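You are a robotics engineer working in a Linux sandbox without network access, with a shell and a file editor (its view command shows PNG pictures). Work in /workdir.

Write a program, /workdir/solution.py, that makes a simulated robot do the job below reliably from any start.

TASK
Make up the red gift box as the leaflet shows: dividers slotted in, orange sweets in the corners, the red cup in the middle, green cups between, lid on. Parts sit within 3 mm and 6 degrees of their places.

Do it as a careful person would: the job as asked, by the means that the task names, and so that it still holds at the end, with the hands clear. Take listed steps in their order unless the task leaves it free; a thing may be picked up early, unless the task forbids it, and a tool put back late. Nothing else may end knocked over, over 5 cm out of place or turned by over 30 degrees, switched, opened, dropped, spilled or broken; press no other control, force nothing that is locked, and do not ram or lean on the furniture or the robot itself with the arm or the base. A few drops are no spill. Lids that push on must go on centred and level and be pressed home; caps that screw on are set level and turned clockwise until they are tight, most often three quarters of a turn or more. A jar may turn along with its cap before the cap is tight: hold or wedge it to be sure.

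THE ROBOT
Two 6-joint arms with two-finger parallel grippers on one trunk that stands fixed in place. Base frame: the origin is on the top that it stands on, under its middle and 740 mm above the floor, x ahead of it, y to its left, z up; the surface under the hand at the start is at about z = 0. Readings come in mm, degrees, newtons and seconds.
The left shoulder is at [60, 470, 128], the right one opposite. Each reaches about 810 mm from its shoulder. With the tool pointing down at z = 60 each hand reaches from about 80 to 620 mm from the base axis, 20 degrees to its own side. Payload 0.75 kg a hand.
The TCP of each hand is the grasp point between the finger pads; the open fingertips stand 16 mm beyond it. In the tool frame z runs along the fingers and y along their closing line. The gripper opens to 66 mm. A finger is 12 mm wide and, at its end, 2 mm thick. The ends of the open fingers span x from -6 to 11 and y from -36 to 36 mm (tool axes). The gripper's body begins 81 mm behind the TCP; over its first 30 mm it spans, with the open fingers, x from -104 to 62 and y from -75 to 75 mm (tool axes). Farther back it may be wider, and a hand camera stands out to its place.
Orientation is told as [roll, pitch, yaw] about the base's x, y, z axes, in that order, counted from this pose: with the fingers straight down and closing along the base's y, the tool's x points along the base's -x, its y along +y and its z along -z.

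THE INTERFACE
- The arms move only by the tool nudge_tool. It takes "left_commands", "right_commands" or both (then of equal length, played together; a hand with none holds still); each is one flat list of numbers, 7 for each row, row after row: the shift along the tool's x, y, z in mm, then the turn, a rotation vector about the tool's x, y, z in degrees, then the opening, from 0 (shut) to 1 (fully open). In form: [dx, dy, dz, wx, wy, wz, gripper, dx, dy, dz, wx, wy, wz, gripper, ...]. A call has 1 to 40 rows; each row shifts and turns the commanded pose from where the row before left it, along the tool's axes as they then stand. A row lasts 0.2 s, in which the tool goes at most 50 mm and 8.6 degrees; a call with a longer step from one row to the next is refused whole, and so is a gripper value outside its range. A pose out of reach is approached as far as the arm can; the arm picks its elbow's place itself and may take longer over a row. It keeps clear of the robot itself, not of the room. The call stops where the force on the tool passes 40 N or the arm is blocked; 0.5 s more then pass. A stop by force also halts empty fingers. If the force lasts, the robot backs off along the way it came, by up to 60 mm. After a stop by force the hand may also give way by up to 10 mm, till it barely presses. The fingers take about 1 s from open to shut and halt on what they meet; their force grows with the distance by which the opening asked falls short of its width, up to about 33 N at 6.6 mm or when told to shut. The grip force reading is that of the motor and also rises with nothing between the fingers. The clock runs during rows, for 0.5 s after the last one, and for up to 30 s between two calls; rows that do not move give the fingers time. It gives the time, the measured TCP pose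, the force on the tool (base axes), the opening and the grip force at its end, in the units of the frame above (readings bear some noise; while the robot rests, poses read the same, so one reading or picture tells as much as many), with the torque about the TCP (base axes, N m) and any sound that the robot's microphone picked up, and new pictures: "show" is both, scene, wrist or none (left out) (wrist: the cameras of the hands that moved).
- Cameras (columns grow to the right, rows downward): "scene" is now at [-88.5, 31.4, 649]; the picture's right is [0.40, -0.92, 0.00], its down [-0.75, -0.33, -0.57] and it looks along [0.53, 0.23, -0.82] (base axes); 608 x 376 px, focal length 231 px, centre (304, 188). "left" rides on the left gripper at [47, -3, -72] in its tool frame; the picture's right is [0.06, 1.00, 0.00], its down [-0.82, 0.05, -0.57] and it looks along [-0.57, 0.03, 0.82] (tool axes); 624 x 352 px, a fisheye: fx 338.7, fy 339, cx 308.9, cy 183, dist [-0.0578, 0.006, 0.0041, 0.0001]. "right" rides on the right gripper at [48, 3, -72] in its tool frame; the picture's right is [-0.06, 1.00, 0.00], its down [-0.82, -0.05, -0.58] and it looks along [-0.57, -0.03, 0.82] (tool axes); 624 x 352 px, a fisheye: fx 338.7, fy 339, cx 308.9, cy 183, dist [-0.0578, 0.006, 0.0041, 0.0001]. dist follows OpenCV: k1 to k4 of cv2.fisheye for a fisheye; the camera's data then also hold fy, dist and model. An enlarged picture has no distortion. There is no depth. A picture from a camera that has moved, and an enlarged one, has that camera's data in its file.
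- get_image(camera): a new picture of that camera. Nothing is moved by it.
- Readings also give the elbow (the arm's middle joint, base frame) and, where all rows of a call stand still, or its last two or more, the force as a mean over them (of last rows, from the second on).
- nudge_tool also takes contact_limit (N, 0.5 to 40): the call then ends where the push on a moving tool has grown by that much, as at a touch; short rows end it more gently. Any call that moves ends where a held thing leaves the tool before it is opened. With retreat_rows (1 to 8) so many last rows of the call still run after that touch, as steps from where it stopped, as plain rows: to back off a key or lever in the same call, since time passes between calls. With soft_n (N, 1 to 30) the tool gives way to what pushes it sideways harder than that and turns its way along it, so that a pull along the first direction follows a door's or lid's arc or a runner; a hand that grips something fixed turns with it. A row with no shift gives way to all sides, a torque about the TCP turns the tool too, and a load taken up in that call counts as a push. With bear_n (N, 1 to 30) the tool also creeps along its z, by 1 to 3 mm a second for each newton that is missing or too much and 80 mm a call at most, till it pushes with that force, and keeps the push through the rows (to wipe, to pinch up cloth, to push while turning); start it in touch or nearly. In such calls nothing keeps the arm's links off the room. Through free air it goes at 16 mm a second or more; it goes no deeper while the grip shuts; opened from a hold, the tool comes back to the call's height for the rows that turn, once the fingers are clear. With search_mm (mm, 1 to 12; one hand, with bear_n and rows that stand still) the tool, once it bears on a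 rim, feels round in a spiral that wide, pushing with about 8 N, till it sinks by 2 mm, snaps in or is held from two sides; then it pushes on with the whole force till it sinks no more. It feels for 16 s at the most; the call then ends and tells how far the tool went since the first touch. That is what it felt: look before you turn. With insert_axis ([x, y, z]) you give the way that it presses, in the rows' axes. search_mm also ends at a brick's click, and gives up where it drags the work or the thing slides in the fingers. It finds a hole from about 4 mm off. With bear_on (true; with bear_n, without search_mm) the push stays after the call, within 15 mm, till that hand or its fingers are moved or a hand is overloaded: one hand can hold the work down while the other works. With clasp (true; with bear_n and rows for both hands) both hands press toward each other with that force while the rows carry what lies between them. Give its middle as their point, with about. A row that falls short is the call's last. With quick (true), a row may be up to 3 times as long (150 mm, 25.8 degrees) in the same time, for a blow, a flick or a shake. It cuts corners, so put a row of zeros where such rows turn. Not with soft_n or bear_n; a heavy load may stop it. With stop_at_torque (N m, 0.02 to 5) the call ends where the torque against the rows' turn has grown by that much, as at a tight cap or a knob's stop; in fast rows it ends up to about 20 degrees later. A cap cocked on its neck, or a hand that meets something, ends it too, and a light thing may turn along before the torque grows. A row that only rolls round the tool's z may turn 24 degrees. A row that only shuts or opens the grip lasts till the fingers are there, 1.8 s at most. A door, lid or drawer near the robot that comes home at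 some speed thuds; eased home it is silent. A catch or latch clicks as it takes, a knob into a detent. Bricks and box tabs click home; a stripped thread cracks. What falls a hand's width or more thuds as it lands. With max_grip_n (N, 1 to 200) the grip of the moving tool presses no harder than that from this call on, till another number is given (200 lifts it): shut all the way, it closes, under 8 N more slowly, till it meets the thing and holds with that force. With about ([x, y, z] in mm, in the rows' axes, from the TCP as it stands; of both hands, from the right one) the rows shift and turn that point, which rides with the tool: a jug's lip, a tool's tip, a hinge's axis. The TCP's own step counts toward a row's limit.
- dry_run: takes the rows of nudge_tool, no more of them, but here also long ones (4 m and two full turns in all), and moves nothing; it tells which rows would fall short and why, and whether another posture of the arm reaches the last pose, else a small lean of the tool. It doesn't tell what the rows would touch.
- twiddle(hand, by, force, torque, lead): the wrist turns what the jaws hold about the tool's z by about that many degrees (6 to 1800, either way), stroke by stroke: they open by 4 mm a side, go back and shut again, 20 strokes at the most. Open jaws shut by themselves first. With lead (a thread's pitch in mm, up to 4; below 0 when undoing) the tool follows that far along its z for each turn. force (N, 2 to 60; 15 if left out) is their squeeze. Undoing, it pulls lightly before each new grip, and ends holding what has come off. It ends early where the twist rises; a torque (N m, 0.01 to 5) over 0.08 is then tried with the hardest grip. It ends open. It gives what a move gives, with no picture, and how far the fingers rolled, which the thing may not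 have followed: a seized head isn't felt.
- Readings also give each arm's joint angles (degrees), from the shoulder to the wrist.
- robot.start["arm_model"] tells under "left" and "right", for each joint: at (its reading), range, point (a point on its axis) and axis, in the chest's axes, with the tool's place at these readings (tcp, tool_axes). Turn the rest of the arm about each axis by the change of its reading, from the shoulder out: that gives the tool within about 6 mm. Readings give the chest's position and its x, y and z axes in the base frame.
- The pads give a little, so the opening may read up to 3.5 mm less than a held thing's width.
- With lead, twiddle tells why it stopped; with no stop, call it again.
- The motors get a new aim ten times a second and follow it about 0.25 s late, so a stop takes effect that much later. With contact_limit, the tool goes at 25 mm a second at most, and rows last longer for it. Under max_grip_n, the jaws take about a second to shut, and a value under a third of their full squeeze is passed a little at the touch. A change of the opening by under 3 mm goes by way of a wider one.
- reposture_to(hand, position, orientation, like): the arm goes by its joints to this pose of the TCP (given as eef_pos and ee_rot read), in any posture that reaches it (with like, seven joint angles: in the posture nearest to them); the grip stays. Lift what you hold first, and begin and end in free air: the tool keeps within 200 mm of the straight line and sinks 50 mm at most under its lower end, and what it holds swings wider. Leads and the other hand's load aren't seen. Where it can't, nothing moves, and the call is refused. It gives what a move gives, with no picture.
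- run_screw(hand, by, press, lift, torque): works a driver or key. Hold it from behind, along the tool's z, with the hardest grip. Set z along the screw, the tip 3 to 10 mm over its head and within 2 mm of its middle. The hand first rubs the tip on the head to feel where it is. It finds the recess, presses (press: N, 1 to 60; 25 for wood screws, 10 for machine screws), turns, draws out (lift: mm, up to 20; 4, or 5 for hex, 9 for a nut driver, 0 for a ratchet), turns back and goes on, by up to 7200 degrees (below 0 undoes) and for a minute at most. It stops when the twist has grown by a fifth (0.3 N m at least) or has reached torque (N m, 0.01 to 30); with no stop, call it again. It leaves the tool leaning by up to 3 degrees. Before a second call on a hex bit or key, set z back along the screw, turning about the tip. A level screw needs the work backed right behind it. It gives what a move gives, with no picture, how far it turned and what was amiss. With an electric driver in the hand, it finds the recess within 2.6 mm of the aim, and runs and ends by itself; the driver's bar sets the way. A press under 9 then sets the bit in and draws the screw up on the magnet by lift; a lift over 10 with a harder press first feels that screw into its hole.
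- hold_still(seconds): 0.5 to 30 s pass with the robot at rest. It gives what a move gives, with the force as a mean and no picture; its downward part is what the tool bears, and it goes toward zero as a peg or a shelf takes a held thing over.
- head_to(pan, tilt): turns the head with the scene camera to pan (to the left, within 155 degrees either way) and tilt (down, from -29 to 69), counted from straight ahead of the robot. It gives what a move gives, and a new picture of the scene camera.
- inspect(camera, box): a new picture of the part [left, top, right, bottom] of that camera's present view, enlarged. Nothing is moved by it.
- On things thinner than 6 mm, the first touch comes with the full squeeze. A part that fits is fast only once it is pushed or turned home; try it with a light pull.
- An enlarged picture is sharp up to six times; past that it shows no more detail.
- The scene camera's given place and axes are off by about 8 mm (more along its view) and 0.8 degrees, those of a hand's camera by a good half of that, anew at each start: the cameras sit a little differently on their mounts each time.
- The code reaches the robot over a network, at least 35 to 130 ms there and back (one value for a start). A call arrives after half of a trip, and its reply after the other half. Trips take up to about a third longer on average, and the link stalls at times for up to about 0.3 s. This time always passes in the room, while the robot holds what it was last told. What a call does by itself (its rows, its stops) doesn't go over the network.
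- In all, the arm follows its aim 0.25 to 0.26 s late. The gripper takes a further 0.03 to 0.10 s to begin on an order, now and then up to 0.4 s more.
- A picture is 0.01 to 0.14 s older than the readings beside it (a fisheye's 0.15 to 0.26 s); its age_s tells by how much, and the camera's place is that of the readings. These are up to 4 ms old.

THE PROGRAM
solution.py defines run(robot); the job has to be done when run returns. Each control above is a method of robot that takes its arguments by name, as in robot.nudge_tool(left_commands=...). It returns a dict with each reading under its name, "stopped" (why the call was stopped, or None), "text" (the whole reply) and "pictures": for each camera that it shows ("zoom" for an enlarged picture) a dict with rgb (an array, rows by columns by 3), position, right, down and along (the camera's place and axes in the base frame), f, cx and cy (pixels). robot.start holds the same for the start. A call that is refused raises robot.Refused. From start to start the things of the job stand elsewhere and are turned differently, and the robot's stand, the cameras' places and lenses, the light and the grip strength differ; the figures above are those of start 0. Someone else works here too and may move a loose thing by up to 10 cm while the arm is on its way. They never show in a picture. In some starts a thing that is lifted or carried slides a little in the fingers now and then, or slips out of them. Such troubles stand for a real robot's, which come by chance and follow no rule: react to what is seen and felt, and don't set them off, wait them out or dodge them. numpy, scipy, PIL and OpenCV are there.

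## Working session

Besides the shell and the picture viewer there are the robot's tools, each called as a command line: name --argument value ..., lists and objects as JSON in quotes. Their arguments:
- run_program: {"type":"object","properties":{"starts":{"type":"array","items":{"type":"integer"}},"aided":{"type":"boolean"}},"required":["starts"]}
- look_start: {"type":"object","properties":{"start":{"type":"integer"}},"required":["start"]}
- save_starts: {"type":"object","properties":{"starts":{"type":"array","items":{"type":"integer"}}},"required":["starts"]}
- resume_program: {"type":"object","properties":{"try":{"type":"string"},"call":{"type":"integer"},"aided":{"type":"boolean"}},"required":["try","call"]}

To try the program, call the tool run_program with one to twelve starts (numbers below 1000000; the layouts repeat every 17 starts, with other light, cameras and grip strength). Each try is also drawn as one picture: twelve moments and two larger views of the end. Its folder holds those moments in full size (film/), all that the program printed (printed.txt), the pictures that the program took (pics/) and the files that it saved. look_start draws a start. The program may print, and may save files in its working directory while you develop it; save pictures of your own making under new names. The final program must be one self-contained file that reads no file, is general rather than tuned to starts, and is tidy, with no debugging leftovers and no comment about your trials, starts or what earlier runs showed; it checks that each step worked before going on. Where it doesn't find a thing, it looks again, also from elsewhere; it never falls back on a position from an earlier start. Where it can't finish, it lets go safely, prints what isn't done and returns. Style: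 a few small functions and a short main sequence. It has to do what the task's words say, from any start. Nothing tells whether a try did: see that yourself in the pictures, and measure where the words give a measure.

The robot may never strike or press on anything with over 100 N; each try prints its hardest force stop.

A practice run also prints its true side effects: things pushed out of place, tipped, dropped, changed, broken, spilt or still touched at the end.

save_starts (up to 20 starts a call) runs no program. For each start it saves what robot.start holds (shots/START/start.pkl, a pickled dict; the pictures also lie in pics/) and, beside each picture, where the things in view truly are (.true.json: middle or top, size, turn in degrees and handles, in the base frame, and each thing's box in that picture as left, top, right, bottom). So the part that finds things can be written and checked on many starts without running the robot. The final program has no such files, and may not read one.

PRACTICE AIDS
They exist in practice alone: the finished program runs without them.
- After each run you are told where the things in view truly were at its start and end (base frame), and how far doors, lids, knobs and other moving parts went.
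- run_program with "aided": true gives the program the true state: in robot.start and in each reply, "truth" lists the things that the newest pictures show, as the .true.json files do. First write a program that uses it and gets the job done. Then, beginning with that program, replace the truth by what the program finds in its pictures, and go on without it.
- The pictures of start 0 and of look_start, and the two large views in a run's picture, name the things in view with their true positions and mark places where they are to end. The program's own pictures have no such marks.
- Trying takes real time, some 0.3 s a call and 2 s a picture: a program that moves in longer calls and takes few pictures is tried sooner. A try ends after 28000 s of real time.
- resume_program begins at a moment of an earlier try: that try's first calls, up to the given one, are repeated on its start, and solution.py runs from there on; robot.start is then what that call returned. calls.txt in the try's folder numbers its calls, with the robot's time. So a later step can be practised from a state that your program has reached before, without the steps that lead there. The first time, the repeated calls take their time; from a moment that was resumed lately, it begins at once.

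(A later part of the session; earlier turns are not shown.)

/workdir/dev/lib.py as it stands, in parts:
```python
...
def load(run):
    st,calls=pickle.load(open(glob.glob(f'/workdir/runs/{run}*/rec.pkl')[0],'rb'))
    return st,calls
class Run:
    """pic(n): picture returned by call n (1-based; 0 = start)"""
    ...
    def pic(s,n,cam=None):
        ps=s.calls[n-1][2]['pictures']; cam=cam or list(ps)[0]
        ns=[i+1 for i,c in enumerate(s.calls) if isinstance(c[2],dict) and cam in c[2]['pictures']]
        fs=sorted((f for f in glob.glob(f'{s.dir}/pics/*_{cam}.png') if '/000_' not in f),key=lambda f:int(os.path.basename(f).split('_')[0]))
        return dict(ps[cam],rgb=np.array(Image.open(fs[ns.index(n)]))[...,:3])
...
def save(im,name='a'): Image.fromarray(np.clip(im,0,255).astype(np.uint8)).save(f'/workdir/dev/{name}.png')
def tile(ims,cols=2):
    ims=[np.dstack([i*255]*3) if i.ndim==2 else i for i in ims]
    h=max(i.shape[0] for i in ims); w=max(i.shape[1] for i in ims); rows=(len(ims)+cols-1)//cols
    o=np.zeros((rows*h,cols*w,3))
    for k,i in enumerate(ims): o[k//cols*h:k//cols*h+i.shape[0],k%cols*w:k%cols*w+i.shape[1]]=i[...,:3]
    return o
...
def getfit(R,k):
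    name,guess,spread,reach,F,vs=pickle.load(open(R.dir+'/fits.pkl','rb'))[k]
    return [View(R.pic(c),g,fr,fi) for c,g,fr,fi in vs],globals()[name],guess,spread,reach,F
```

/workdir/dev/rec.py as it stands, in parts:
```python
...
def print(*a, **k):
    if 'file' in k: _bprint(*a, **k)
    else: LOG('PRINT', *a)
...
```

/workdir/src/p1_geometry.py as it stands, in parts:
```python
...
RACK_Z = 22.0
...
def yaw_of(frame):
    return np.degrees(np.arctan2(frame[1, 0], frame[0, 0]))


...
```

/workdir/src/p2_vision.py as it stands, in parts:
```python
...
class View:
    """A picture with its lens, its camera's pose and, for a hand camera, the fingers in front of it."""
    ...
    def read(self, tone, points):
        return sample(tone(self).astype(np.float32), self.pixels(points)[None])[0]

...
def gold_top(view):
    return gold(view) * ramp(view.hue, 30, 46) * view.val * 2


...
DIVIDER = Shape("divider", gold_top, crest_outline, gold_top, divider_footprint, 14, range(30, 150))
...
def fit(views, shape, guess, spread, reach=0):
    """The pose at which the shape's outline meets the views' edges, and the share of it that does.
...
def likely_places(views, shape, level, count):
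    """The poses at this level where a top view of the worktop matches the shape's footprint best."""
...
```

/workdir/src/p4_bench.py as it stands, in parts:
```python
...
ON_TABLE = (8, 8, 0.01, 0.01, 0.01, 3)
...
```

```bash
cd /workdir && cat src/p5_dividers.py src/p6_sweets.py
```

```text
# ---------------------------------------------------------------- dividers

ROCKING = (0.05, 0.05, 5, 0.01, 4, 0.02)


def watch_box(bench):
    """Put the right hand's camera where it sees the box across a corner."""
    bench.left.park()
    bench.box_view()
    post = bench.box @ pose(yaw=62) @ pose((-165, 0, 175), pitch=-35)
    if not bench.right.is_at(post, (25, 25, 25)):
        bench.right.go(post)
    bench.sight(bench.right)


def both_views(bench):
    """The box as the scene camera and the watching hand see it."""
    above = bench.box_view()
    aside = bench.right.view(carry(bench.box, (0, 0, RIM_Z)), 135)
    found = fit([aside], BOX, bench.box, (3, 3, 3, 0.5, 0.5, 0.5), 12)
    if found.share > 0.3:
        aside.frame = bench.box @ inv(found.frame) @ aside.frame
    return [above, aside]


def end_offsets(divider, place):
    """How far the ends of a divider's lower edge are from where they would be at this place."""
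    ends = DIVIDER_HALF * [(1, 0, -1), (-1, 0, -1)]
    return carry(inv(place) @ divider, ends) - ends


def find_divider(bench, upward):
    def wanted(divider):
        view = bench.view(square(divider, 60, 14))
        divider = fit([view], DIVIDER, divider, ON_TABLE, 20).frame
        return bench.is_outside(divider[:3, 3]) and notches_up(view, divider) == upward

    return bench.find(DIVIDER, [RACK_Z], wanted=wanted) @ pose(yaw=180)


def take_divider(arm, divider):
    hold = pose((0, 0, -1), pitch=-15)
    arm.go(raised(divider @ hold, 50))
    found = fit([arm.view()], DIVIDER, divider, (8, 8, 1, 0.3, 0.3, 3), 40)
    if found.share < 0.6:
        raise Trouble("the divider is no longer where it was")
    arm.grip(22)
    arm.settle(found.frame @ hold, (2, 1, 2))
    if not arm.take(found.frame, (1, 6)):
        raise Trouble("the fingers missed the divider")
    arm.lift(45)


def see_held(bench, shape, spread):
    """See where the divider is in the fingers, in which it may have rocked."""
    arm, views = bench.left, both_views(bench)
    found = max((fit(views, shape, arm.load @ pose(pitch=rock), spread, 12) for rock in (0, -5, 5, -10, 10)),
                key=lambda result: result.share)
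    if found.share < 0.25:
        raise Trouble("the divider is not where the fingers should hold it")
    arm.held = inv(arm.hand) @ found.frame


def line_up(bench, slot):
    """Hold the divider just over its grooves."""
    arm = bench.left
    for _ in range(4):
        see_held(bench, LIFTED_DIVIDER, (6, 6, 6, 1, 4, 3))
        above = raised(bench.box @ slot, RIM_Z - FLOOR_Z + 3.5)
        if (abs(end_offsets(arm.load, above)) < (0.6, 1.4, 2.5)).all():
            return
        arm.settle(above @ inv(arm.held), (0.45, 0.8, 1.5))


def slide_in(bench, slot):
    """Slide the held divider down its grooves. An end that catches tips it: then draw it out and aim afresh."""
    arm, shift = bench.left, -0.3
    arm.go(raised(bench.box @ slot, 60) @ inv(arm.held))
    for _ in range(6):
        line_up(bench, slot @ pose((shift, 0, 0)))
        for height in (40, 33, 16, -2):
            arm.sink((arm.load - slot)[2, 3] - height)
            see_held(bench, SLOTTED_DIVIDER, ROCKING)
            ends = end_offsets(arm.load, bench.box @ slot)[:, 2]
            if np.ptp(ends) > 7:
                break
        if ends.max() < 10:
            return arm.let_go()
        shift = -0.6 * np.sign(ends[0] - ends[1])
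        arm.lift(56 - ends.min())
    raise Trouble("the divider does not go into its grooves")


def is_slotted(bench, slot):
    watch_box(bench)
    found = fit(both_views(bench), SLOTTED_DIVIDER, bench.box @ slot, (0.05, 0.3, 3, 0.01, 1, 0.1), 8)
    return found.share > 0.4 and abs(end_offsets(found.frame, bench.box @ slot)).max() < 3


def put_divider(bench, slot, upward):
    """Fill this slot with a divider whose notches point up, or down."""
    if is_slotted(bench, slot):
        return
    if bench.left.held is None:
        take_divider(bench.left, find_divider(bench, upward))
    slide_in(bench, slot)
    if not is_slotted(bench, slot):
        raise Trouble("the divider is not seated")


# ---------------------------------------------------------------- sweets

LEAN = 22.0
SWEET_FORCE = 10
UPRIGHT = (0.01, 0.01, 0.01)
FINGER_POINTS = np.array([(x * (5 + 0.3 * up), y * (31 + 0.5 * up), up)
                          for up in range(0, 70, 10) for x in (-1, 1) for y in (-1, 1)])
BODY_POINTS = np.array([(x, y * half, z) for y in (-1, -0.5, 0, 0.5, 1)
                        for x, half, z in ((104, 35, 97), (65, 35, 97), (30, 75, 97), (0, 75, 82), (-30, 75, 97),
                                           (-62, 15, 82), (104, 35, 160), (0, 40, 240))])

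Grasp = namedtuple("Grasp", "score arm sweet hold", defaults=[-np.inf, None, None, None])


def sweet_hold(kind, yaw, lean):
    """The hand's pose on a sweet that stands at the origin."""
    if kind is LADDU:
        return pose((0, 0, 19.5), yaw, lean) @ pose((-2, 0, 0))
    return pose((0, 0, 23), yaw, lean)


def loose_sweets(bench, views):
    """The kind and pose of each sweet outside the box, but for places where grasps have failed again and again."""
    for frame in likely_places(views, ANY_SWEET, 2, 45):
        view = central_view(views, frame[:3, 3])
        kind = kind_of_sweet(view, frame)
        failures = sum(distance(failure.sweet, frame) < 15 for failure in bench.failures)
        if kind and bench.is_outside(frame[:3, 3]) and failures < 3:
            found = fit([view], kind, frame, (8, 8, 1, *UPRIGHT), 10)
            if found.share > (0.35 if kind is GREEN_CUP else 0.52):
                yield kind, found.frame


def take_stock(bench, views):
    bench.sweets = list(loose_sweets(bench, views))
    bench.tall = [place for place in tall_things(views) if bench.is_outside(place)
                  and all(distance(pose(place), sweet) > 40 for _, sweet in bench.sweets)]


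def free_spots(views):
    """Bare places on the worktop between the robot and the box."""
    spots = grid(range(90, 200, 25), range(-180, 151, 30), [0]).reshape(-1, 3)
    return [pose(spot) for spot in spots if central_view(views, spot).part(wood, spot, 35) > 0.985]


def clearance(bench, points, sweet):
    """How near these points come to the worktop, the box, the mast, the arms' bases, tall things and other sweets."""
    posts = np.array([(0, 0, 45, 700), *((*arm.shoulder[:2], 115, 200) for arm in bench.arms),
                      *((*place[:2], 18, 118) for place in bench.tall),
                      *((*other[:2, 3], 23, 42) for _, other in bench.sweets if other is not sweet)])[:, None]
    to_posts = np.maximum(norm(points[:, :2] - posts[..., :2], axis=2) - posts[..., 2], points[:, 2] - posts[..., 3])
    to_box = np.maximum(abs(carry(inv(bench.box), points)[:, :2]).max(1) - BOX_HALF, points[:, 2] - RIM_Z)
    return min(to_posts.min(), to_box.min(), points[:, 2].min())


def best_grasp(bench, arms, kind, sweets, lean):
    """The grasp with the most room round it. Those that keep over the work and are unlike failed ones come first."""
    work = np.vstack([square(bench.box, BOX_HALF, 0), [(120, -300, 0), (120, 300, 0), (400, -250, 0)]])
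    work, best = cv2.convexHull(work[:, :2].astype(np.float32)), Grasp()
    for arm, sweet, yaw in product(arms, sweets, range(0, 360, 15)):
        hold = sweet_hold(kind, yaw, lean)
        hand = sweet @ hold
        if arm.reaches(hand, raised(hand, TRAVEL_Z - 20)):
            body = carry(hand, BODY_POINTS)
            room = clearance(bench, np.vstack([carry(hand, FINGER_POINTS), body]), sweet)
            beyond = np.mean([max(0, -cv2.pointPolygonTest(work, point[:2].tolist(), True)) for point in body])
            repeats = sum(norm(untwist(inv(hand) @ failure.sweet @ failure.hold)) < 40 for failure in bench.failures)
            score = min(room, 14) - 0.1 * beyond - 0.01 * abs(arm.joints_for(hand)[5]) - 6 * repeats
            if score > best.score:
                best = Grasp(score, arm, sweet, hold)
    return best


def best_relay(bench, takers, kind, sweets, spots):
    """A score, and the grasps with which a hand picks a sweet up and sets it down where a taker can grip it well."""
    takes, best = [best_grasp(bench, takers, kind, [spot], LEAN) for spot in spots], (-np.inf, None, None)
    for arm, lean in product(bench.arms, (0, 11, 22, 33, 44)):
        pick = best_grasp(bench, [arm], kind, sweets, lean)
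        for take in takes:
            if min(pick.score, take.score) > best[0]:
                put = best_grasp(bench, [arm], kind, [take.sweet], lean)
                score = min(pick.score, put.score, take.score) + (put.score + take.score - 28 - abs(lean - LEAN)) / 10
                best = max(best, (score, pick, put), key=lambda relay: relay[0])
    return best


def grip_sweet(arm, sweet, hand, opening):
    """Grip the sweet and tell whether the fingers have it at its widest part."""
    arm.grip(opening)
    arm.settle(raised(hand, 20), (1.5, 1.5, 4))
    arm.settle(hand, (1.2, 1.5, 1.2))
    if arm.take(sweet, (34.9, 46), SWEET_FORCE):
        arm.held[1, 3] = 0
        return True
    arm.let_go(opening - arm.gap)
    return False


def take_sweet(bench, kind, grasp):
    _, arm, sweet, hold = grasp
    bench.failures.append(grasp)
    for lower in (0, 3):
        arm.go(raised(sweet @ hold, 38))
        sweet, share = fit([arm.view()], kind, sweet, (10, 10, 4, *UPRIGHT), 50)
        if share < (0.55 if kind is LADDU else 0.45):
            raise Trouble(f"the {kind.name} is not where it was seen")
        if grip_sweet(arm, sweet, raised(sweet @ hold, -lower), 56):
            bench.failures.pop()
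            return
    raise Trouble(f"the fingers missed the {kind.name}")


def set_down(grasp):
    arm, hand = grasp.arm, grasp.sweet @ grasp.hold
    arm.go(raised(hand, 12 - (hand @ arm.held)[2, 3]))
    arm.sink(arm.load[2, 3] + 1)
    arm.let_go()
    arm.park()


def fetch_sweet(bench, kind, takers):
    """Let one of the takers grip the handiest sweet of this kind, or first have one moved to where they can."""
    for views in bench.surveys():
        take_stock(bench, views)
        sweets = [frame for its_kind, frame in bench.sweets if its_kind is kind]
        direct = best_grasp(bench, takers, kind, sweets, LEAN)
        if sweets and direct.score < 6:
            score, pick, put = best_relay(bench, takers, kind, sweets, free_spots(views))
            if score > direct.score + 6:
                take_sweet(bench, kind, pick)
                return set_down(put)
        if direct.arm:
            return take_sweet(bench, kind, direct)
    bench.failures.clear()
    raise Trouble(f"no {kind.name} is in sight and in reach")


def cell_hold(arm, kind, box, cell):
    """The hand's pose on a sweet in this cell: fingers on a diagonal, leaning away from the walls."""
    yaws = [yaw for yaw in (45, 135, 225, 315) if carry(pose(yaw=-yaw), cell[:3, 3])[0] <= -0.5 * norm(cell[:2, 3])]
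    for skew in (0, 5, -5, 10, -10):
        holds = [sweet_hold(kind, yaw + skew, LEAN) for yaw in yaws]
        holds = [hold for hold in holds if arm.reaches(box @ cell @ hold, raised(box @ cell @ hold, TRAVEL_Z - 25))]
        if holds:
            return min(holds, key=lambda hold: abs(arm.joints_for(box @ cell @ hold)[5]))
    return None


def cell_opening(kind):
    return 42.5 if kind is LADDU else 45


def above_dividers(hand, box, kind):
    """The hand, raised so far that the opened fingers have room in a cell's corners."""
    return raised(hand, max(0, box[2, 3] + cell_opening(kind) - 14.5 - hand[2, 3]))


def see_cell(bench, arm, kind, cell):
    """The poses of the box and of the sweet in the fingers or in the cell, both as this hand sees them."""
    view, hand = arm.view(), arm.hand
    box = fit([view], DIVIDED_BOX, bench.box, (5, 5, 4, 0.7, 0.7, 1), 25)
    if arm.held is None:
        found = fit([view], kind, box.frame @ cell, (4, 4, 1, *UPRIGHT), 25)
        if kind is LADDU:
            found = fit([view], LADDU_CASE, found.frame, (1, 1, 1, *UPRIGHT))
    else:
        found = fit([view], kind, arm.load, (4, 4, 3, *UPRIGHT), 25)
    if box.share < 0.4 or found.share < 0.3:
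        raise Trouble(f"no upright {kind.name} shows at its cell")
    arm.learn(bench.box @ inv(box.frame) @ hand)
    return arm.hand @ inv(hand) @ box.frame, arm.hand @ inv(hand) @ found.frame


def lower_sweet(bench, arm, kind, cell, hold):
    box, sweet = see_cell(bench, arm, kind, cell)
    hand = box @ cell @ hold
    hand[:3, 3] += (raised(box @ cell, 2) - hand @ inv(arm.hand) @ sweet)[:3, 3]
    hand = above_dividers(hand, box, kind)
    arm.settle(raised(hand, 30), (1.5, 1.5, 3))
    arm.settle(hand, (0.8, 1, 2))
    arm.let_go(max(4, cell_opening(kind) - arm.gap))


def set_in_cell(bench, arm, kind, cell):
    """Set the sweet down in the middle of its cell, and take it up again for as long as it is off."""
    hold = cell_hold(arm, kind, bench.box, cell)
    arm.go(raised(bench.box @ cell @ hold, 58))
    for allowed in (1.7, 1.7, 2, 2.3, 2.6):
        if arm.held is not None:
            lower_sweet(bench, arm, kind, cell, hold)
        box, sweet = see_cell(bench, arm, kind, cell)
        off = (inv(box @ cell) @ sweet)[:2, 3]
        if norm(off) < allowed:
            return
        sweet = box @ cell @ pose((*off, 0))
        if grip_sweet(arm, sweet, above_dividers(sweet @ hold, box, kind), cell_opening(kind)):
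            arm.lift(50)
    raise Trouble(f"the {kind.name} does not stay in the middle of its cell")


def put_sweet(bench, kind, cell):
    bench.park()
    filled = bench.box_view().part(fried, carry(bench.box @ cell, (0, 0, 28)), 9) > 0.5
    takers = [arm for arm in bench.arms if cell_hold(arm, kind, bench.box, cell) is not None]
    for _ in range(4):
        for arm in bench.arms:
            if arm in takers and (filled or arm.held is not None):
                return set_in_cell(bench, arm, kind, cell)
            arm.put_back()
        fetch_sweet(bench, kind, takers)
    raise Trouble(f"no hand can bring the {kind.name} to its cell")
```

```bash
cd /workdir && cat src/p7_lid.py src/p8_main.py; cat dev/rec.py dev/lib.py dev/show.py dev/ed.py; cat build.sh
```

```text
# ---------------------------------------------------------------- lid

def knob_hold(arm, lid, box):
    """A hold on the knob, in the lid's frame, with which the hand reaches both the lid and the box."""
    for hold in (pose((0, 0, 17), yaw, pitch) for pitch in (0, -12, -24) for yaw in (-45, -90, 0)):
        if arm.reaches(*(raised(place @ hold, height) for place in (lid, box) for height in (0, TRAVEL_Z - 17))):
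            return hold
    raise Trouble("the lid is out of reach")


def take_lid(bench, lid):
    arm = bench.left
    hold = knob_hold(arm, lid, bench.box)
    arm.go(raised(lid @ hold, 80))
    found = fit([arm.view()], LID, lid, (10, 10, 4, 1, 1, 3), 40)
    if found.share < 0.5:
        raise Trouble("the lid is no longer where it was")
    arm.grip(36)
    arm.settle(found.frame @ hold, (1, 1.5, 2))
    if not arm.take(found.frame, (8, 22)):
        raise Trouble("the fingers missed the knob")


def see_lid(bench, lid):
    views = [bench.view(square(bench.box, 120, RIM_Z)), bench.right.view(carry(bench.box, (0, 0, RIM_Z)), 135)]
    found = fit(views, LID, lid, (6, 6, 6, 3, 3, 3), 25)
    if found.share < 0.35:
        raise Trouble("the lid is not in sight over the box")
    return found.frame


def corner_offsets(lid, place):
    return abs(square(inv(place) @ lid, BOX_HALF, 0) - square(pose(), BOX_HALF, 0)).max(0)


def lower_lid(bench, seat):
    """Hold the lid centred and level just over the rim, then press it home."""
    arm, above = bench.left, raised(seat, LID_RIB + 5)
    arm.go(raised(above, 14) @ inv(arm.held))
    for _ in range(4):
        arm.held = inv(arm.hand) @ see_lid(bench, arm.load)
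        if (corner_offsets(arm.load, above) < (1.1, 1.1, 3)).all():
            break
        arm.settle(above @ inv(arm.held), (0.7, 0.8, 1.5))
    arm.sink(arm.load[2, 3] - seat[2, 3] + 4)
    arm.let_go(19)


def put_lid(bench):
    watch_box(bench)
    if bench.left.held is None:
        take_lid(bench, bench.find(LID, (0, RIM_Z), share=0.75))
    seat = raised(bench.box, RIM_Z - LID_RIB)
    lower_lid(bench, seat)
    bench.left.park()
    lid = see_lid(bench, seat)
    if norm((lid - seat)[:2, 3]) > 2.2 or corner_offsets(lid, seat)[2] > 3:
        take_lid(bench, lid)
        raise Trouble("the lid is not seated")

# ---------------------------------------------------------------- the job

def steps():
    """What there is to do, in the leaflet's order: a name, a function and its arguments."""
    yield "finding the box", Bench.calibrate, ()
    for yaw, side in ((-90, -1), (-90, 1), (0, -1), (0, 1)):
        yield "divider", put_divider, (pose(yaw=yaw) @ pose((0, side * GROOVE, FLOOR_Z + DIVIDER_HALF[2])), yaw != 0)
    for kind, cells in ((RED_CUP, [(0, 0)]), (GREEN_CUP, [(1, 0), (0, 1), (0, -1), (-1, 0)]),
                        (LADDU, [(1, 1), (1, -1), (-1, 1), (-1, -1)])):
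        for x, y in cells:
            yield kind.name, put_sweet, (kind, pose((x * CELL_PITCH, y * CELL_PITCH, FLOOR_Z)))
    yield "lid", put_lid, ()


def attempt(bench, name, step, arguments):
    """Try a step until it works, clearing the view between the tries."""
    for _ in range(7):
        try:
            for arm in bench.arms:
                if arm.held is None and arm.opening < FULL_GAP:
                    arm.let_go(5)
            step(bench, *arguments)
            return True
        except (Trouble, bench.robot.Refused) as trouble:
            print(f"{name}: {trouble}")
    return False


def clear_hands(bench):
    for arm in bench.arms:
        arm.put_back()
    bench.park()


def run(robot):
    bench = Bench(robot)
    to_do = list(steps())
    while to_do and attempt(bench, *to_do[0]):
        del to_do[0]
    attempt(bench, "hands", clear_hands, ())
    if to_do:
        print("Not done:", ", ".join(name for name, _, _ in to_do))


# ======================= development recorder (not part of the final program)
import sys as _sys, pickle as _pickle, traceback as _tb, time as _time
np.set_printoptions(linewidth=200, formatter={'float': '{:.1f}'.format})
_LOGF = None
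_REC = None
def LOG(*a):
    print(f"[{len(_REC.calls)}]", *a, file=_LOGF, flush=True)
class _Recorder:
    def __init__(s, robot):
        s._robot, s.start, s.Refused, s.calls = robot, robot.start, robot.Refused, []
    def __getattr__(s, name):
        def call(**kw):
            try:
                r = getattr(s._robot, name)(**kw)
            except s.Refused as e:
                s.calls.append((name, kw, str(e))); LOG('REFUSED', name, str(e)); raise
            s.calls.append((name, kw, _strip(r)))
            for p in (r.get('pictures') or {}).values(): p['call'] = len(s.calls)
            extra = [l for l in r.get('text', '').split('\n') if not l.startswith(('left_', 'right_', 'time_s', 'chest', 'head pan', 'taken', 'stops so far', 'stopped in', 'left joints allow', 'right joints allow')) and 'times; it has' not in l and l.strip()]
            if extra: LOG('NOTE', name, extra)
            return r
        return call
def _strip(r):
    r = dict(r); r['pictures'] = {c: {k: v for k, v in p.items() if k != 'rgb'} for c, p in (r.get('pictures') or {}).items()}
    return r
_main = run
def run(robot):
    global _LOGF, _REC
    _LOGF = open('log.txt', 'w'); _REC = _Recorder(robot); t0 = _time.time(); c0 = _time.process_time()
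    try:
        _main(_REC)
    except Exception:
        LOG(''.join(l for l in _tb.format_exc().splitlines(True) if '~' not in l and '^^' not in l)); print('CRASH', _tb.format_exc()[-150:])
    finally:
        LOG('real', round(_time.time() - t0), 'cpu', round(_time.process_time() - c0))
        _pickle.dump((_strip(robot.start), _REC.calls), open('rec.pkl', 'wb'))
_fit = fit; _FITS = []; _vinit = View.__init__
def _vinit2(s, picture, gains=1.0, *a):
    _vinit(s, picture, gains, *a); s.call, s.gains = picture.get('call', 0), gains
View.__init__ = _vinit2
_NAMES = {'box': 'red gift box', 'lid': 'window lid', 'divider': 'gold divider', 'red cup': 'cup of fried coils', 'green cup': 'cup of fried rings', 'orange sweet': 'orange laddu'}
def _true(shape, frame):
    T = _REC.calls[-1][2].get('truth') if isinstance(_REC.calls[-1][2], dict) else None
    ts = [t for t in T or [] if t['name'] == _NAMES.get(shape.name)]
    if not ts: return ''
    t = min(ts, key=lambda t: norm(t['centre'] - frame[:3, 3]))
    return 'true %d %d %d y%d t%d' % (*t['centre'], t['yaw'], t['tilt'])
def fit(views, shape, guess, spread, reach=0):
    f = _fit(views, shape, guess, spread, reach)
    quiet = shape is FINGERS or _sys._getframe(1).f_code.co_name in ('loose_sweets', 'both_views', 'box_view', '<genexpr>')
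    if len(views) < 4:
        if not quiet or (shape is BOX and f.share < .4): LOG('  fit#%d' % len(_FITS), shape.name, '%.2f' % f.share, untwist(inv(guess) @ f.frame), 'at', f.frame[:3, 3], _true(shape, f.frame))
        _FITS.append(([k for k, v in globals().items() if v is shape][0], guess, spread, reach, f.frame, [(v.call, v.gains, v.frame, v.fingers) for v in views]))
        _pickle.dump(_FITS, open('fits.pkl', 'wb'))
    return f
if 'end_offsets' in globals():
    _eo = end_offsets
    def end_offsets(*a):
        r = _eo(*a); LOG('    ends', *r); return r
_settle = Arm.settle
def _settle2(s, hand, *a, **k):
    n = len(_REC.calls); r = _settle(s, hand, *a, **k); LOG('    settle', len(_REC.calls) - n, (s.hand - hand)[:3, 3], 'at', hand[:3, 3]); return r
Arm.settle = _settle2
_grip = Arm.grip
def _grip2(s, o, *a):
    _grip(s, o, *a)
    if o == 0: LOG('    grip', s.side, s.gap)
Arm.grip = _grip2
if 'loose_sweets' in globals():
    _ls = loose_sweets
    def loose_sweets(*a):
        r = list(_ls(*a)); LOG('  sweets', *['%s%d,%d' % (x[0].name[0], *x[1][:2, 3]) for x in r]); return r
_bprint = print
def print(*a, **k):
    if 'file' in k: _bprint(*a, **k)
    else: LOG('PRINT', *a)
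_steps = steps
def steps():
    L = list(_steps()); return L[:1] + L[1 + globals().get('SKIP', 0):]
_attempt = attempt
def attempt(b, *s):
    LOG('STEP', s[0], *[x[:2, 3] for x in s[2] if isinstance(x, np.ndarray)]); return _attempt(b, *s)
_clear = clear_hands
def clear_hands(b):
    _clear(b); b.robot.get_image(camera='scene')
import sys,pickle,json,glob,os
import numpy as np
from PIL import Image
src=''.join(open(f).read() for f in sorted(glob.glob('/workdir/src/p*.py')))
exec(src)
np.set_printoptions(suppress=True, precision=1, linewidth=200)
def load(run):
    st,calls=pickle.load(open(glob.glob(f'/workdir/runs/{run}*/rec.pkl')[0],'rb'))
    return st,calls
class Run:
    """pic(n): picture returned by call n (1-based; 0 = start)"""
    def __init__(s,run):
        s.dir=glob.glob(f'/workdir/runs/{run}')[0]; s.start,s.calls=pickle.load(open(s.dir+'/rec.pkl','rb'))
        for c in s.start['pictures']:
            f=f'{s.dir}/pics/000_{c}.png'
            if os.path.exists(f): s.start['pictures'][c]['rgb']=np.array(Image.open(f))[...,:3]
    def pic(s,n,cam=None):
        ps=s.calls[n-1][2]['pictures']; cam=cam or list(ps)[0]
        ns=[i+1 for i,c in enumerate(s.calls) if isinstance(c[2],dict) and cam in c[2]['pictures']]
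        fs=sorted((f for f in glob.glob(f'{s.dir}/pics/*_{cam}.png') if '/000_' not in f),key=lambda f:int(os.path.basename(f).split('_')[0]))
        return dict(ps[cam],rgb=np.array(Image.open(fs[ns.index(n)]))[...,:3])
    def shots(s,camera): return [i+1 for i,c in enumerate(s.calls) if c[1].get('camera')==camera]
def save(im,name='a'): Image.fromarray(np.clip(im,0,255).astype(np.uint8)).save(f'/workdir/dev/{name}.png')
def tile(ims,cols=2):
    ims=[np.dstack([i*255]*3) if i.ndim==2 else i for i in ims]
    h=max(i.shape[0] for i in ims); w=max(i.shape[1] for i in ims); rows=(len(ims)+cols-1)//cols
    o=np.zeros((rows*h,cols*w,3))
    for k,i in enumerate(ims): o[k//cols*h:k//cols*h+i.shape[0],k%cols*w:k%cols*w+i.shape[1]]=i[...,:3]
    return o
def draw(v,items,im=None):
    im=v.rgb.copy() if im is None else im
    for shape,F in items:
        o=shape.outline(carry(inv(F),v.frame[:3,3])); P=carry(F,o[:,0])
        for u in v.pixels(P)[v.shows(P)]: cv2.circle(im,tuple(int(x) for x in np.round(u*16)),10,(0,255,255),-1,cv2.LINE_AA,4)
    return im
def getfit(R,k):
    name,guess,spread,reach,F,vs=pickle.load(open(R.dir+'/fits.pkl','rb'))[k]
    return [View(R.pic(c),g,fr,fi) for c,g,fr,fi in vs],globals()[name],guess,spread,reach,F
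# show.py RUN cols scale fitnumbers... (or cN for the picture of call N)
exec(open('/workdir/dev/lib.py').read())
R=Run(sys.argv[1]); ims=[]
for k in sys.argv[4:]:
    if k[0]=='c': ims.append(R.pic(int(k[1:]))['rgb']); continue
    vs,sh,g,sp,re,F=getfit(R,int(k)); ims+=[draw(v,[(sh,F)]) for v in vs]
sc=float(sys.argv[3]); save(cv2.resize(tile(ims,int(sys.argv[2])),None,fx=sc,fy=sc,interpolation=cv2.INTER_AREA))
class F:
    def __init__(s,name): import glob; s.p=glob.glob(f'/workdir/src/{name}*')[0] if '/' not in name else name; s.t=open(s.p).read()
    def rep(s,a,b):
        assert s.t.count(a)==1,(s.t.count(a),a)
        s.t=s.t.replace(a,b); open(s.p,'w').write(s.t); return s
    def cut(s,a,b,new):
        i=s.t.index(a); j=s.t.index(b,i) if b else len(s.t); s.t=s.t[:i]+new+s.t[j:]; open(s.p,'w').write(s.t); return s
#!/bin/bash
# usage: build.sh [extra files...]  (dev build: sources + extras); no extras = final build
cd /workdir; cat src/p*.py "$@" > solution.py && python3 - <<'P'
import ast, builtins, symtable
src=open('solution.py').read(); g={}; exec(compile(src,'solution.py','exec'),g)
def walk(t):
    for s in t.get_symbols():
        if t.get_name()!="top" and s.is_global() and s.is_referenced() and s.get_name() not in g and not hasattr(builtins,s.get_name()): print('UNDEFINED',s.get_name(),'in',t.get_name())
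    for c in t.get_children(): walk(c)
walk(symtable.symtable(src,'s','exec')); print('built',src.count('\n'),'lines')
P
date
```

```bash
cd /workdir && awk -F'[][]' '$2>=150' runs/026_start199/log.txt | cut -c1-200 | head -90
```

```text
[150]     ends [-0.8 0.7 14.4] [-0.8 0.7 14.8]
[153]     ends [-0.6 0.9 -0.3] [-0.6 1.4 -0.7]
[162]   fit#143 box 0.83 [0.2 -0.0 0.1 -0.0 -0.0 0.0] at [314.1 -2.6 0.1] true 318 11 26 y93 t0
[164]   fit#146 divider 0.86 [-0.0 -0.1 0.2 0.0 -0.1 0.0] at [343.3 -0.8 20.2] true 347 13 20 y-86 t0
[164]     ends [0.0 -0.1 0.3] [0.0 -0.1 0.1]
[164] STEP divider [0.0 -29.5]
[166]   fit#148 box 0.83 [-0.0 0.0 -0.1 -0.0 0.0 0.0] at [313.9 -2.5 -0.1] true 318 11 26 y93 t0
[168]   fit#151 divider 0.03 [-0.0 0.1 -5.6 -0.0 -1.1 -0.0] at [315.7 -31.9 14.4] true 288 8 20 y-87 t0
[173]   fit#152 divider 0.88 [0.0 0.0 0.0 -0.0 -0.0 -0.1] at [342.3 -6.5 22.0] true 347 13 20 y-86 t0
[174]   fit#153 divider 0.94 [0.1 0.2 0.0 -0.0 -0.0 -0.1] at [183.3 224.9 22.0] true 187 237 22 y-78 t180
[177]   fit#154 divider 0.98 [-0.1 1.2 0.2 0.0 -0.0 -0.0] at [184.6 225.1 22.2] true 187 237 22 y-78 t180
[181]     settle 3 [-0.4 -0.6 1.4] at [184.6 225.1 21.2]
[182]     grip left 1.9
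[188]     ends [0.6 -2.4 9.1] [0.6 0.9 9.3]
[191]     settle 3 [-0.4 -0.3 -1.2] at [314.8 -31.2 67.4]
[193]     ends [-0.7 0.6 -2.5] [-0.7 -0.3 -1.3]
[202]     settle 9 [-0.2 0.6 -0.2] at [315.0 -31.6 68.1]
[204]     ends [0.9 0.8 -0.0] [0.9 -0.1 0.1]
[206]     settle 2 [0.3 0.5 0.6] at [313.9 -31.5 67.8]
[208]     ends [0.4 -0.2 1.0] [0.4 0.5 0.3]
[211]     ends [-0.1 -0.6 39.6] [-0.1 0.8 39.0]
[214]     ends [-0.2 -0.6 33.1] [-0.2 0.8 32.5]
[217]     ends [-0.2 -0.4 15.4] [-0.2 0.7 15.1]
[220]     ends [-0.0 -0.4 0.3] [-0.0 -0.2 -0.5]
[229]   fit#212 box 0.88 [0.1 0.2 -0.2 -0.0 -0.0 -0.1] at [314.0 -2.2 -0.2] true 318 11 26 y94 t0
[231]   fit#215 divider 0.88 [-0.0 -0.0 0.0 0.0 -0.1 0.1] at [315.6 -31.8 20.0] true 318 -18 20 y4 t180
[231]     ends [0.0 0.1 0.1] [0.0 -0.2 -0.1]
[231] STEP divider [0.0 29.5]
[233]   fit#217 box 0.87 [0.0 0.1 -0.1 -0.0 -0.0 -0.0] at [313.9 -2.3 -0.1] true 318 11 26 y94 t0
[235]   fit#220 divider 0.03 [-0.0 -0.0 -3.6 0.0 -0.5 -0.0] at [312.2 27.1 16.4] true 288 9 20 y-87 t0
[240]   fit#221 divider 0.90 [0.0 0.0 0.0 -0.0 -0.0 -0.0] at [342.0 -7.7 22.0] true 347 13 20 y-87 t0
[241]   fit#222 divider 0.54 [0.0 -0.2 0.0 -0.0 0.0 0.6] at [387.0 499.0 22.0] true 222 245 22 y-77 t180
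[244]   fit#223 divider 0.55 [-28.2 14.0 -0.4 -0.0 0.1 0.2] at [401.2 527.0 21.6] true 222 245 22 y-77 t180
[244] PRINT divider: the divider is no longer where it was
[250]   fit#225 box 0.88 [0.0 0.1 -0.1 -0.0 0.0 0.0] at [313.9 -2.3 -0.1] true 318 11 26 y94 t0
[252]   fit#228 divider 0.02 [-0.0 -0.0 -3.8 0.0 -0.6 -0.0] at [312.2 27.1 16.2] true 288 9 20 y-87 t0
[257]   fit#229 divider 0.90 [0.0 0.0 0.0 -0.0 -0.0 -0.0] at [342.0 -7.7 22.0] true 347 13 20 y-87 t0
[258]   fit#230 divider 0.49 [0.0 -0.7 0.0 -0.0 0.0 0.0] at [387.0 504.6 22.0] true 222 245 22 y-77 t180
[261]   fit#231 divider 0.30 [5.9 17.2 0.2 -0.0 -0.0 2.1] at [403.5 498.7 22.2] true 222 245 22 y-77 t180
[261] PRINT divider: the divider is no longer where it was
[267]   fit#233 box 0.88 [0.0 0.1 -0.1 -0.0 -0.0 -0.0] at [313.9 -2.3 -0.1] true 318 11 26 y94 t0
[269]   fit#236 divider 0.02 [-0.0 -0.0 -3.7 0.0 -0.5 -0.0] at [312.2 27.1 16.3] true 288 9 20 y-87 t0
[274]   fit#237 divider 0.90 [0.0 0.0 0.0 -0.0 -0.0 -0.0] at [342.0 -7.8 22.0] true 347 13 20 y-87 t0
[275]   fit#238 divider 0.52 [0.0 -0.4 0.0 -0.0 0.0 0.4] at [386.9 499.0 22.0] true 222 245 22 y-77 t180
[278]   fit#239 divider 0.54 [4.5 19.1 0.2 -0.0 -0.0 0.7] at [405.6 494.3 22.2] true 222 245 22 y-77 t180
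[278] PRINT divider: the divider is no longer where it was
[284]   fit#241 box 0.88 [0.1 0.1 -0.1 0.0 -0.0 -0.0] at [314.0 -2.2 -0.1] true 318 11 26 y94 t0
[286]   fit#244 divider 0.02 [-0.0 -0.0 -3.7 0.0 -0.6 -0.0] at [312.2 27.1 16.3] true 288 9 20 y-87 t0
[291]   fit#245 divider 0.90 [0.0 0.0 0.0 -0.0 -0.0 -0.0] at [342.0 -7.7 22.0] true 347 13 20 y-87 t0
[292]   fit#246 divider 0.56 [0.0 -0.5 0.0 -0.0 0.0 0.3] at [387.0 502.7 22.0] true 222 245 22 y-77 t180
[295]   fit#247 divider 0.43 [8.1 16.5 0.3 -0.0 -0.0 2.6] at [402.9 494.4 22.3] true 222 245 22 y-77 t180
[295] PRINT divider: the divider is no longer where it was
[301]   fit#249 box 0.87 [0.0 0.1 -0.1 -0.0 -0.0 0.0] at [313.9 -2.3 -0.1] true 318 11 26 y94 t0
[303]   fit#252 divider 0.02 [-0.0 -0.0 -3.8 0.0 -0.6 -0.0] at [312.2 27.1 16.2] true 288 9 20 y-87 t0
[308]   fit#253 divider 0.91 [0.0 0.0 0.0 -0.0 -0.0 -0.0] at [342.0 -7.7 22.0] true 347 13 20 y-87 t0
[309]   fit#254 divider 0.52 [0.0 -0.4 0.0 -0.0 0.0 0.2] at [386.9 499.1 22.0] true 222 245 22 y-77 t180
[312]   fit#255 divider 0.55 [4.3 19.1 0.2 -0.0 -0.0 0.7] at [405.6 494.7 22.2] true 222 245 22 y-77 t180
[312] PRINT divider: the divider is no longer where it was
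[318]   fit#257 box 0.88 [0.0 0.1 -0.1 -0.0 -0.0 -0.0] at [313.9 -2.3 -0.1] true 318 11 26 y94 t0
[320]   fit#260 divider 0.02 [-0.0 -0.0 -3.7 0.0 -0.5 -0.0] at [312.2 27.1 16.3] true 288 9 20 y-87 t0
[325]   fit#261 divider 0.90 [-0.0 -0.0 0.0 -0.0 -0.0 -0.0] at [342.0 -7.7 22.0] true 347 13 20 y-87 t0
[326]   fit#262 divider 0.53 [0.0 -0.4 0.0 -0.0 0.0 0.3] at [387.0 504.6 22.0] true 222 245 22 y-77 t180
[329]   fit#263 divider 0.59 [-0.2 19.2 0.1 -0.0 -0.0 0.5] at [405.7 504.6 22.1] true 222 245 22 y-77 t180
[329] PRINT divider: the divider is no longer where it was
[335]   fit#265 box 0.87 [0.0 0.0 -0.1 -0.0 0.0 0.0] at [313.9 -2.3 -0.1] true 318 11 26 y94 t0
[337]   fit#268 divider 0.02 [-0.0 -0.0 -3.7 0.0 -0.6 -0.0] at [312.2 27.1 16.3] true 288 9 20 y-87 t0
[342]   fit#269 divider 0.90 [0.0 0.0 0.0 -0.0 -0.0 -0.0] at [342.0 -7.8 22.0] true 347 13 20 y-87 t0
[343]   fit#270 divider 0.51 [-0.0 -0.8 0.0 -0.0 -0.0 -0.1] at [387.0 504.9 22.0] true 222 245 22 y-77 t180
[346]   fit#271 divider 0.42 [10.0 16.2 0.3 -0.0 -0.0 2.1] at [402.4 494.9 22.3] true 222 245 22 y-77 t180
[346] PRINT divider: the divider is no longer where it was
[346] STEP hands
[354] PRINT Not done: divider, red cup, green cup, green cup, green cup, green cup, orange sweet, orange sweet, orange sweet, orange sweet, lid
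[354] real 614 cpu 37
```

```bash
cd /workdir && awk -F'[][]' '$2>=305 && $2<=335' runs/026_start148/log.txt | cut -c1-250; echo ......; awk -F'[][]' '$2>=445' runs/026_start148/log.txt | cut -c1-250 | head -50
```

```text
[307]   sweets g387,-215 o133,-287 o241,-231 g372,-146 o306,-150 o229,-149 g143,-124 g107,36
[310]   fit#286 green cup 1.00 [3.8 -1.1 -1.3 -0.0 0.0 -0.0] at [147.4 -125.2 0.7] 
[312]     settle 1 [-1.1 0.3 -0.3] at [147.4 -125.2 43.7]
[313]     settle 1 [-0.1 0.4 0.1] at [147.4 -125.2 23.7]
[314]     grip right 40.6
[317] PRINT green cup: stopped in row 5 (right hand): the held thing left the tool; the commanded pose is now the measured one
[328]   sweets g388,-215 o133,-287 g372,-146 o241,-231 o306,-150 o229,-149 g107,36
[331]   fit#298 green cup 1.00 [2.4 2.7 3.2 -0.0 -0.0 0.0] at [390.5 -212.7 5.2] 
[334]     settle 2 [-0.5 -0.5 -0.8] at [390.5 -212.7 48.2]
[335]     settle 1 [0.5 1.4 -0.6] at [390.5 -212.7 28.2]
......
[448]   fit#340 box 0.96 [-0.3 0.2 2.3 -0.2 -0.3 -0.1] at [316.3 18.3 2.3] true 316 7 26 y93 t0
[448]   fit#341 green cup 0.67 [-0.6 0.1 0.6 0.0 0.0 0.0] at [318.9 -40.5 9.1] true 319 -52 22 y142 t0
[448] STEP green cup [-59.0 0.0]
[457]   sweets o133,-287 o241,-231 o306,-150 o229,-149 g200,-43
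[460]   fit#351 green cup 0.25 [0.5 2.5 -3.1 0.0 0.0 0.0] at [201.1 -40.6 -1.0] true 200 -53 20 y-141 t82
[460] PRINT green cup: the green cup is not where it was seen
[469]   sweets o133,-287 o241,-231 o306,-150 o229,-149 g200,-43
[472]   fit#361 green cup 0.22 [0.9 2.2 -4.2 0.0 0.0 -0.0] at [201.5 -40.9 -2.0] true 200 -53 20 y-141 t82
[472] PRINT green cup: the green cup is not where it was seen
[481]   sweets o133,-287 o241,-231 o306,-150 o229,-150 g200,-43
[484]   fit#371 green cup 0.32 [3.0 3.2 -4.6 -0.0 0.0 -0.0] at [203.7 -39.9 -2.4] true 200 -53 20 y-141 t82
[484] PRINT green cup: the green cup is not where it was seen
[493]   sweets o133,-287 o241,-231 o306,-150 o229,-149 g200,-43
[496]   fit#381 green cup 0.22 [0.6 2.4 -3.5 0.0 0.0 -0.0] at [201.1 -40.8 -1.3] true 200 -53 20 y-141 t82
[496] PRINT green cup: the green cup is not where it was seen
[505]   sweets o133,-287 o241,-231 o306,-150 o229,-150 g200,-43
[508]   fit#391 green cup 0.23 [-0.3 4.2 -3.9 -0.0 0.0 -0.0] at [200.3 -38.9 -1.8] true 200 -53 20 y-141 t82
[508] PRINT green cup: the green cup is not where it was seen
[517]   sweets o133,-287 o241,-231 o306,-150 o229,-149 g200,-43
[520]   fit#401 green cup 0.32 [3.4 3.0 -4.7 -0.0 0.0 -0.0] at [204.0 -40.2 -2.5] true 200 -53 20 y-141 t82
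[520] PRINT green cup: the green cup is not where it was seen
[529]   sweets o133,-287 o241,-231 o306,-150 o229,-149 g200,-43
[532]   fit#411 green cup 0.25 [0.2 2.1 -3.1 0.0 0.0 0.0] at [200.8 -40.9 -0.9] true 200 -53 20 y-141 t82
[532] PRINT green cup: the green cup is not where it was seen
[532] STEP hands
[537] PRINT Not done: green cup, orange sweet, orange sweet, orange sweet, orange sweet, lid
[537] real 1015 cpu 58
```

```bash
cd /workdir && python3 dev/show.py 026_start199 2 0.8 c236 c237 c238 c239 && cat dev/surveys.py | head -40
```

```text
# collects the sweet surveys of aided runs: (run, call, views, box, truths in program frame)
exec(open('/workdir/dev/lib.py').read())
KN={'cup of fried coils':'r','cup of fried rings':'g','orange laddu':'o'}
def surveys(prefixes,every=3):
  for run in sorted(sum((glob.glob('/workdir/runs/%s*'%a) for a in prefixes),[])):
    R=Run(os.path.basename(run)); fs=pickle.load(open(R.dir+'/fits.pkl','rb')); sc=R.shots('scene'); seen=[]; box=None
    for f in fs:
        c,g,fr,fi=f[5][0]
        if fi is not None: continue
        if f[0]=='BOX': box=f[4]
        if f[0] in('LADDU','GREEN_CUP','RED_CUP'):
            e=c
            while e+1 in sc and e<c+3: e+=1
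            if e in seen: continue
            seen.append(e)
            if (len(seen)-1)%every: continue
            corr=fr@inv(View(R.pic(c)).frame); vs=[View(R.pic(k),g) for k in range(e-3,e+1)]
            for v in vs: v.frame=corr@v.frame
            T={tuple(t['centre']):t for k in range(e-4,e+1) for t in R.calls[k-1][2].get('truth') or []}.values()
            tb=[t for t in T if t['name']=='red gift box']
            if not tb: continue
            M=box@inv(pose((*tb[0]['centre'][:2],0),yaw_of(box)+wrap(tb[0]['yaw']-yaw_of(box),90)))
            yield os.path.basename(run),e,vs,box,[(KN[t['name']],carry(M,t['centre'])) for t in T if t['name'] in KN and abs(np.subtract(t['centre'],tb[0]['centre']))[:2].max()>100]
```

View /workdir/dev/a.png

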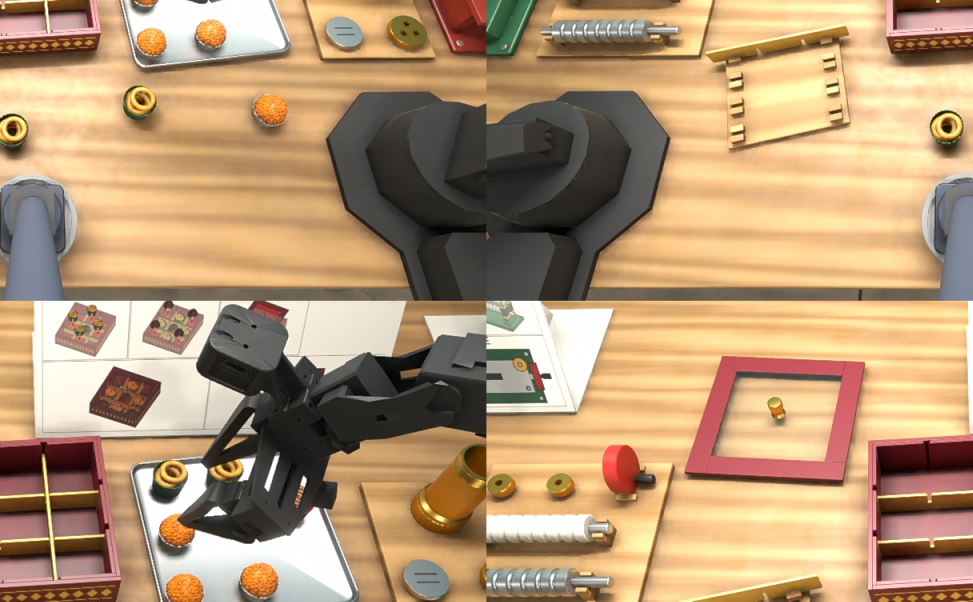

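```bash
cd /workdir && cat > dev/t50.py <<'E'
exec(open('/workdir/dev/lib.py').read())
R=Run('026_start199')
vs,sh,g,sp,re,F=getfit(R,221)
v0=vs[0]; corr=v0.frame@inv(View(R.pic(240)).frame)
gains=pickle.load(open(R.dir+'/fits.pkl','rb'))[221][5][0][1]
print(gains*100)
views=[View(R.pic(k),gains) for k in range(236,240)]
for v in views: v.frame=corr@v.frame
for fr in likely_places(views,DIVIDER,RACK_Z,10):
    f=fit(views,DIVIDER,fr,ON_TABLE,8); print(fr[:3,3],yaw_of(fr),f.frame[:3,3],yaw_of(f.frame),f.share,[round(fit([v],DIVIDER,fr,ON_TABLE,8).share,2) for v in views])
save(tile([gold_top(views[1]).clip(0,1),gold_top(views[3]).clip(0,1),views[1].rgb,views[3].rgb]))
E
python3 dev/t50.py
```

```text
[100.  100.5 104.1]
[610.  82.  22.] 85.0 [609.3  87.1  22. ] 84.37879863354013 0.3739130434782609 [0.0, 0.0, np.float64(0.0), np.float64(0.44)]
[240. 198.  22.] 89.00000000000001 [239.8 199.2  22. ] 87.68485351149724 0.49489795918367346 [0.0, np.float64(0.49), 0.0, np.float64(0.54)]
[342. -12.  22.] 92.99999999999999 [342.   -7.7  22. ] 93.33204511365483 0.8706896551724138 [0.0, 0.0, np.float64(0.8), np.float64(0.92)]
[ 72. 124.  22.] 87.0 [ 72.6 122.9  22. ] 87.79045516245348 0.42857142857142855 [0.0, np.float64(0.43), 0.0, 0.0]
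[564.  88.  22.] 88.0 [563.   79.1  22. ] 89.96281799917284 0.4117647058823529 [0.0, 0.0, np.float64(0.0), np.float64(0.5)]
[386. 514.  22.] 89.99999999999999 [386.8 499.   22. ] 89.28565052509285 0.7887323943661971 [0.0, 0.0, 0.0, np.float64(0.79)]
[268. 196.  22.] 89.99999999999999 [268.6 205.7  22. ] 90.05839228111398 0.5612244897959183 [0.0, np.float64(0.6), 0.0, np.float64(0.52)]
[212. 266.  22.] 102.0 [211.8 266.5  22. ] 102.52467606054296 0.8137931034482758 [0.0, np.float64(0.81), 0.0, np.float64(0.98)]
[128.   4.  22.] 86.0 [127.1  -4.   22. ] 83.70167101609496 0.5423728813559322 [np.float64(0.56), np.float64(0.61), 0.0, 0.0]
[310. 210.  22.] 86.0 [308.4 210.7  22. ] 86.55065538209135 0.4489795918367347 [0.0, 0.0, 0.0, np.float64(0.45)]
```

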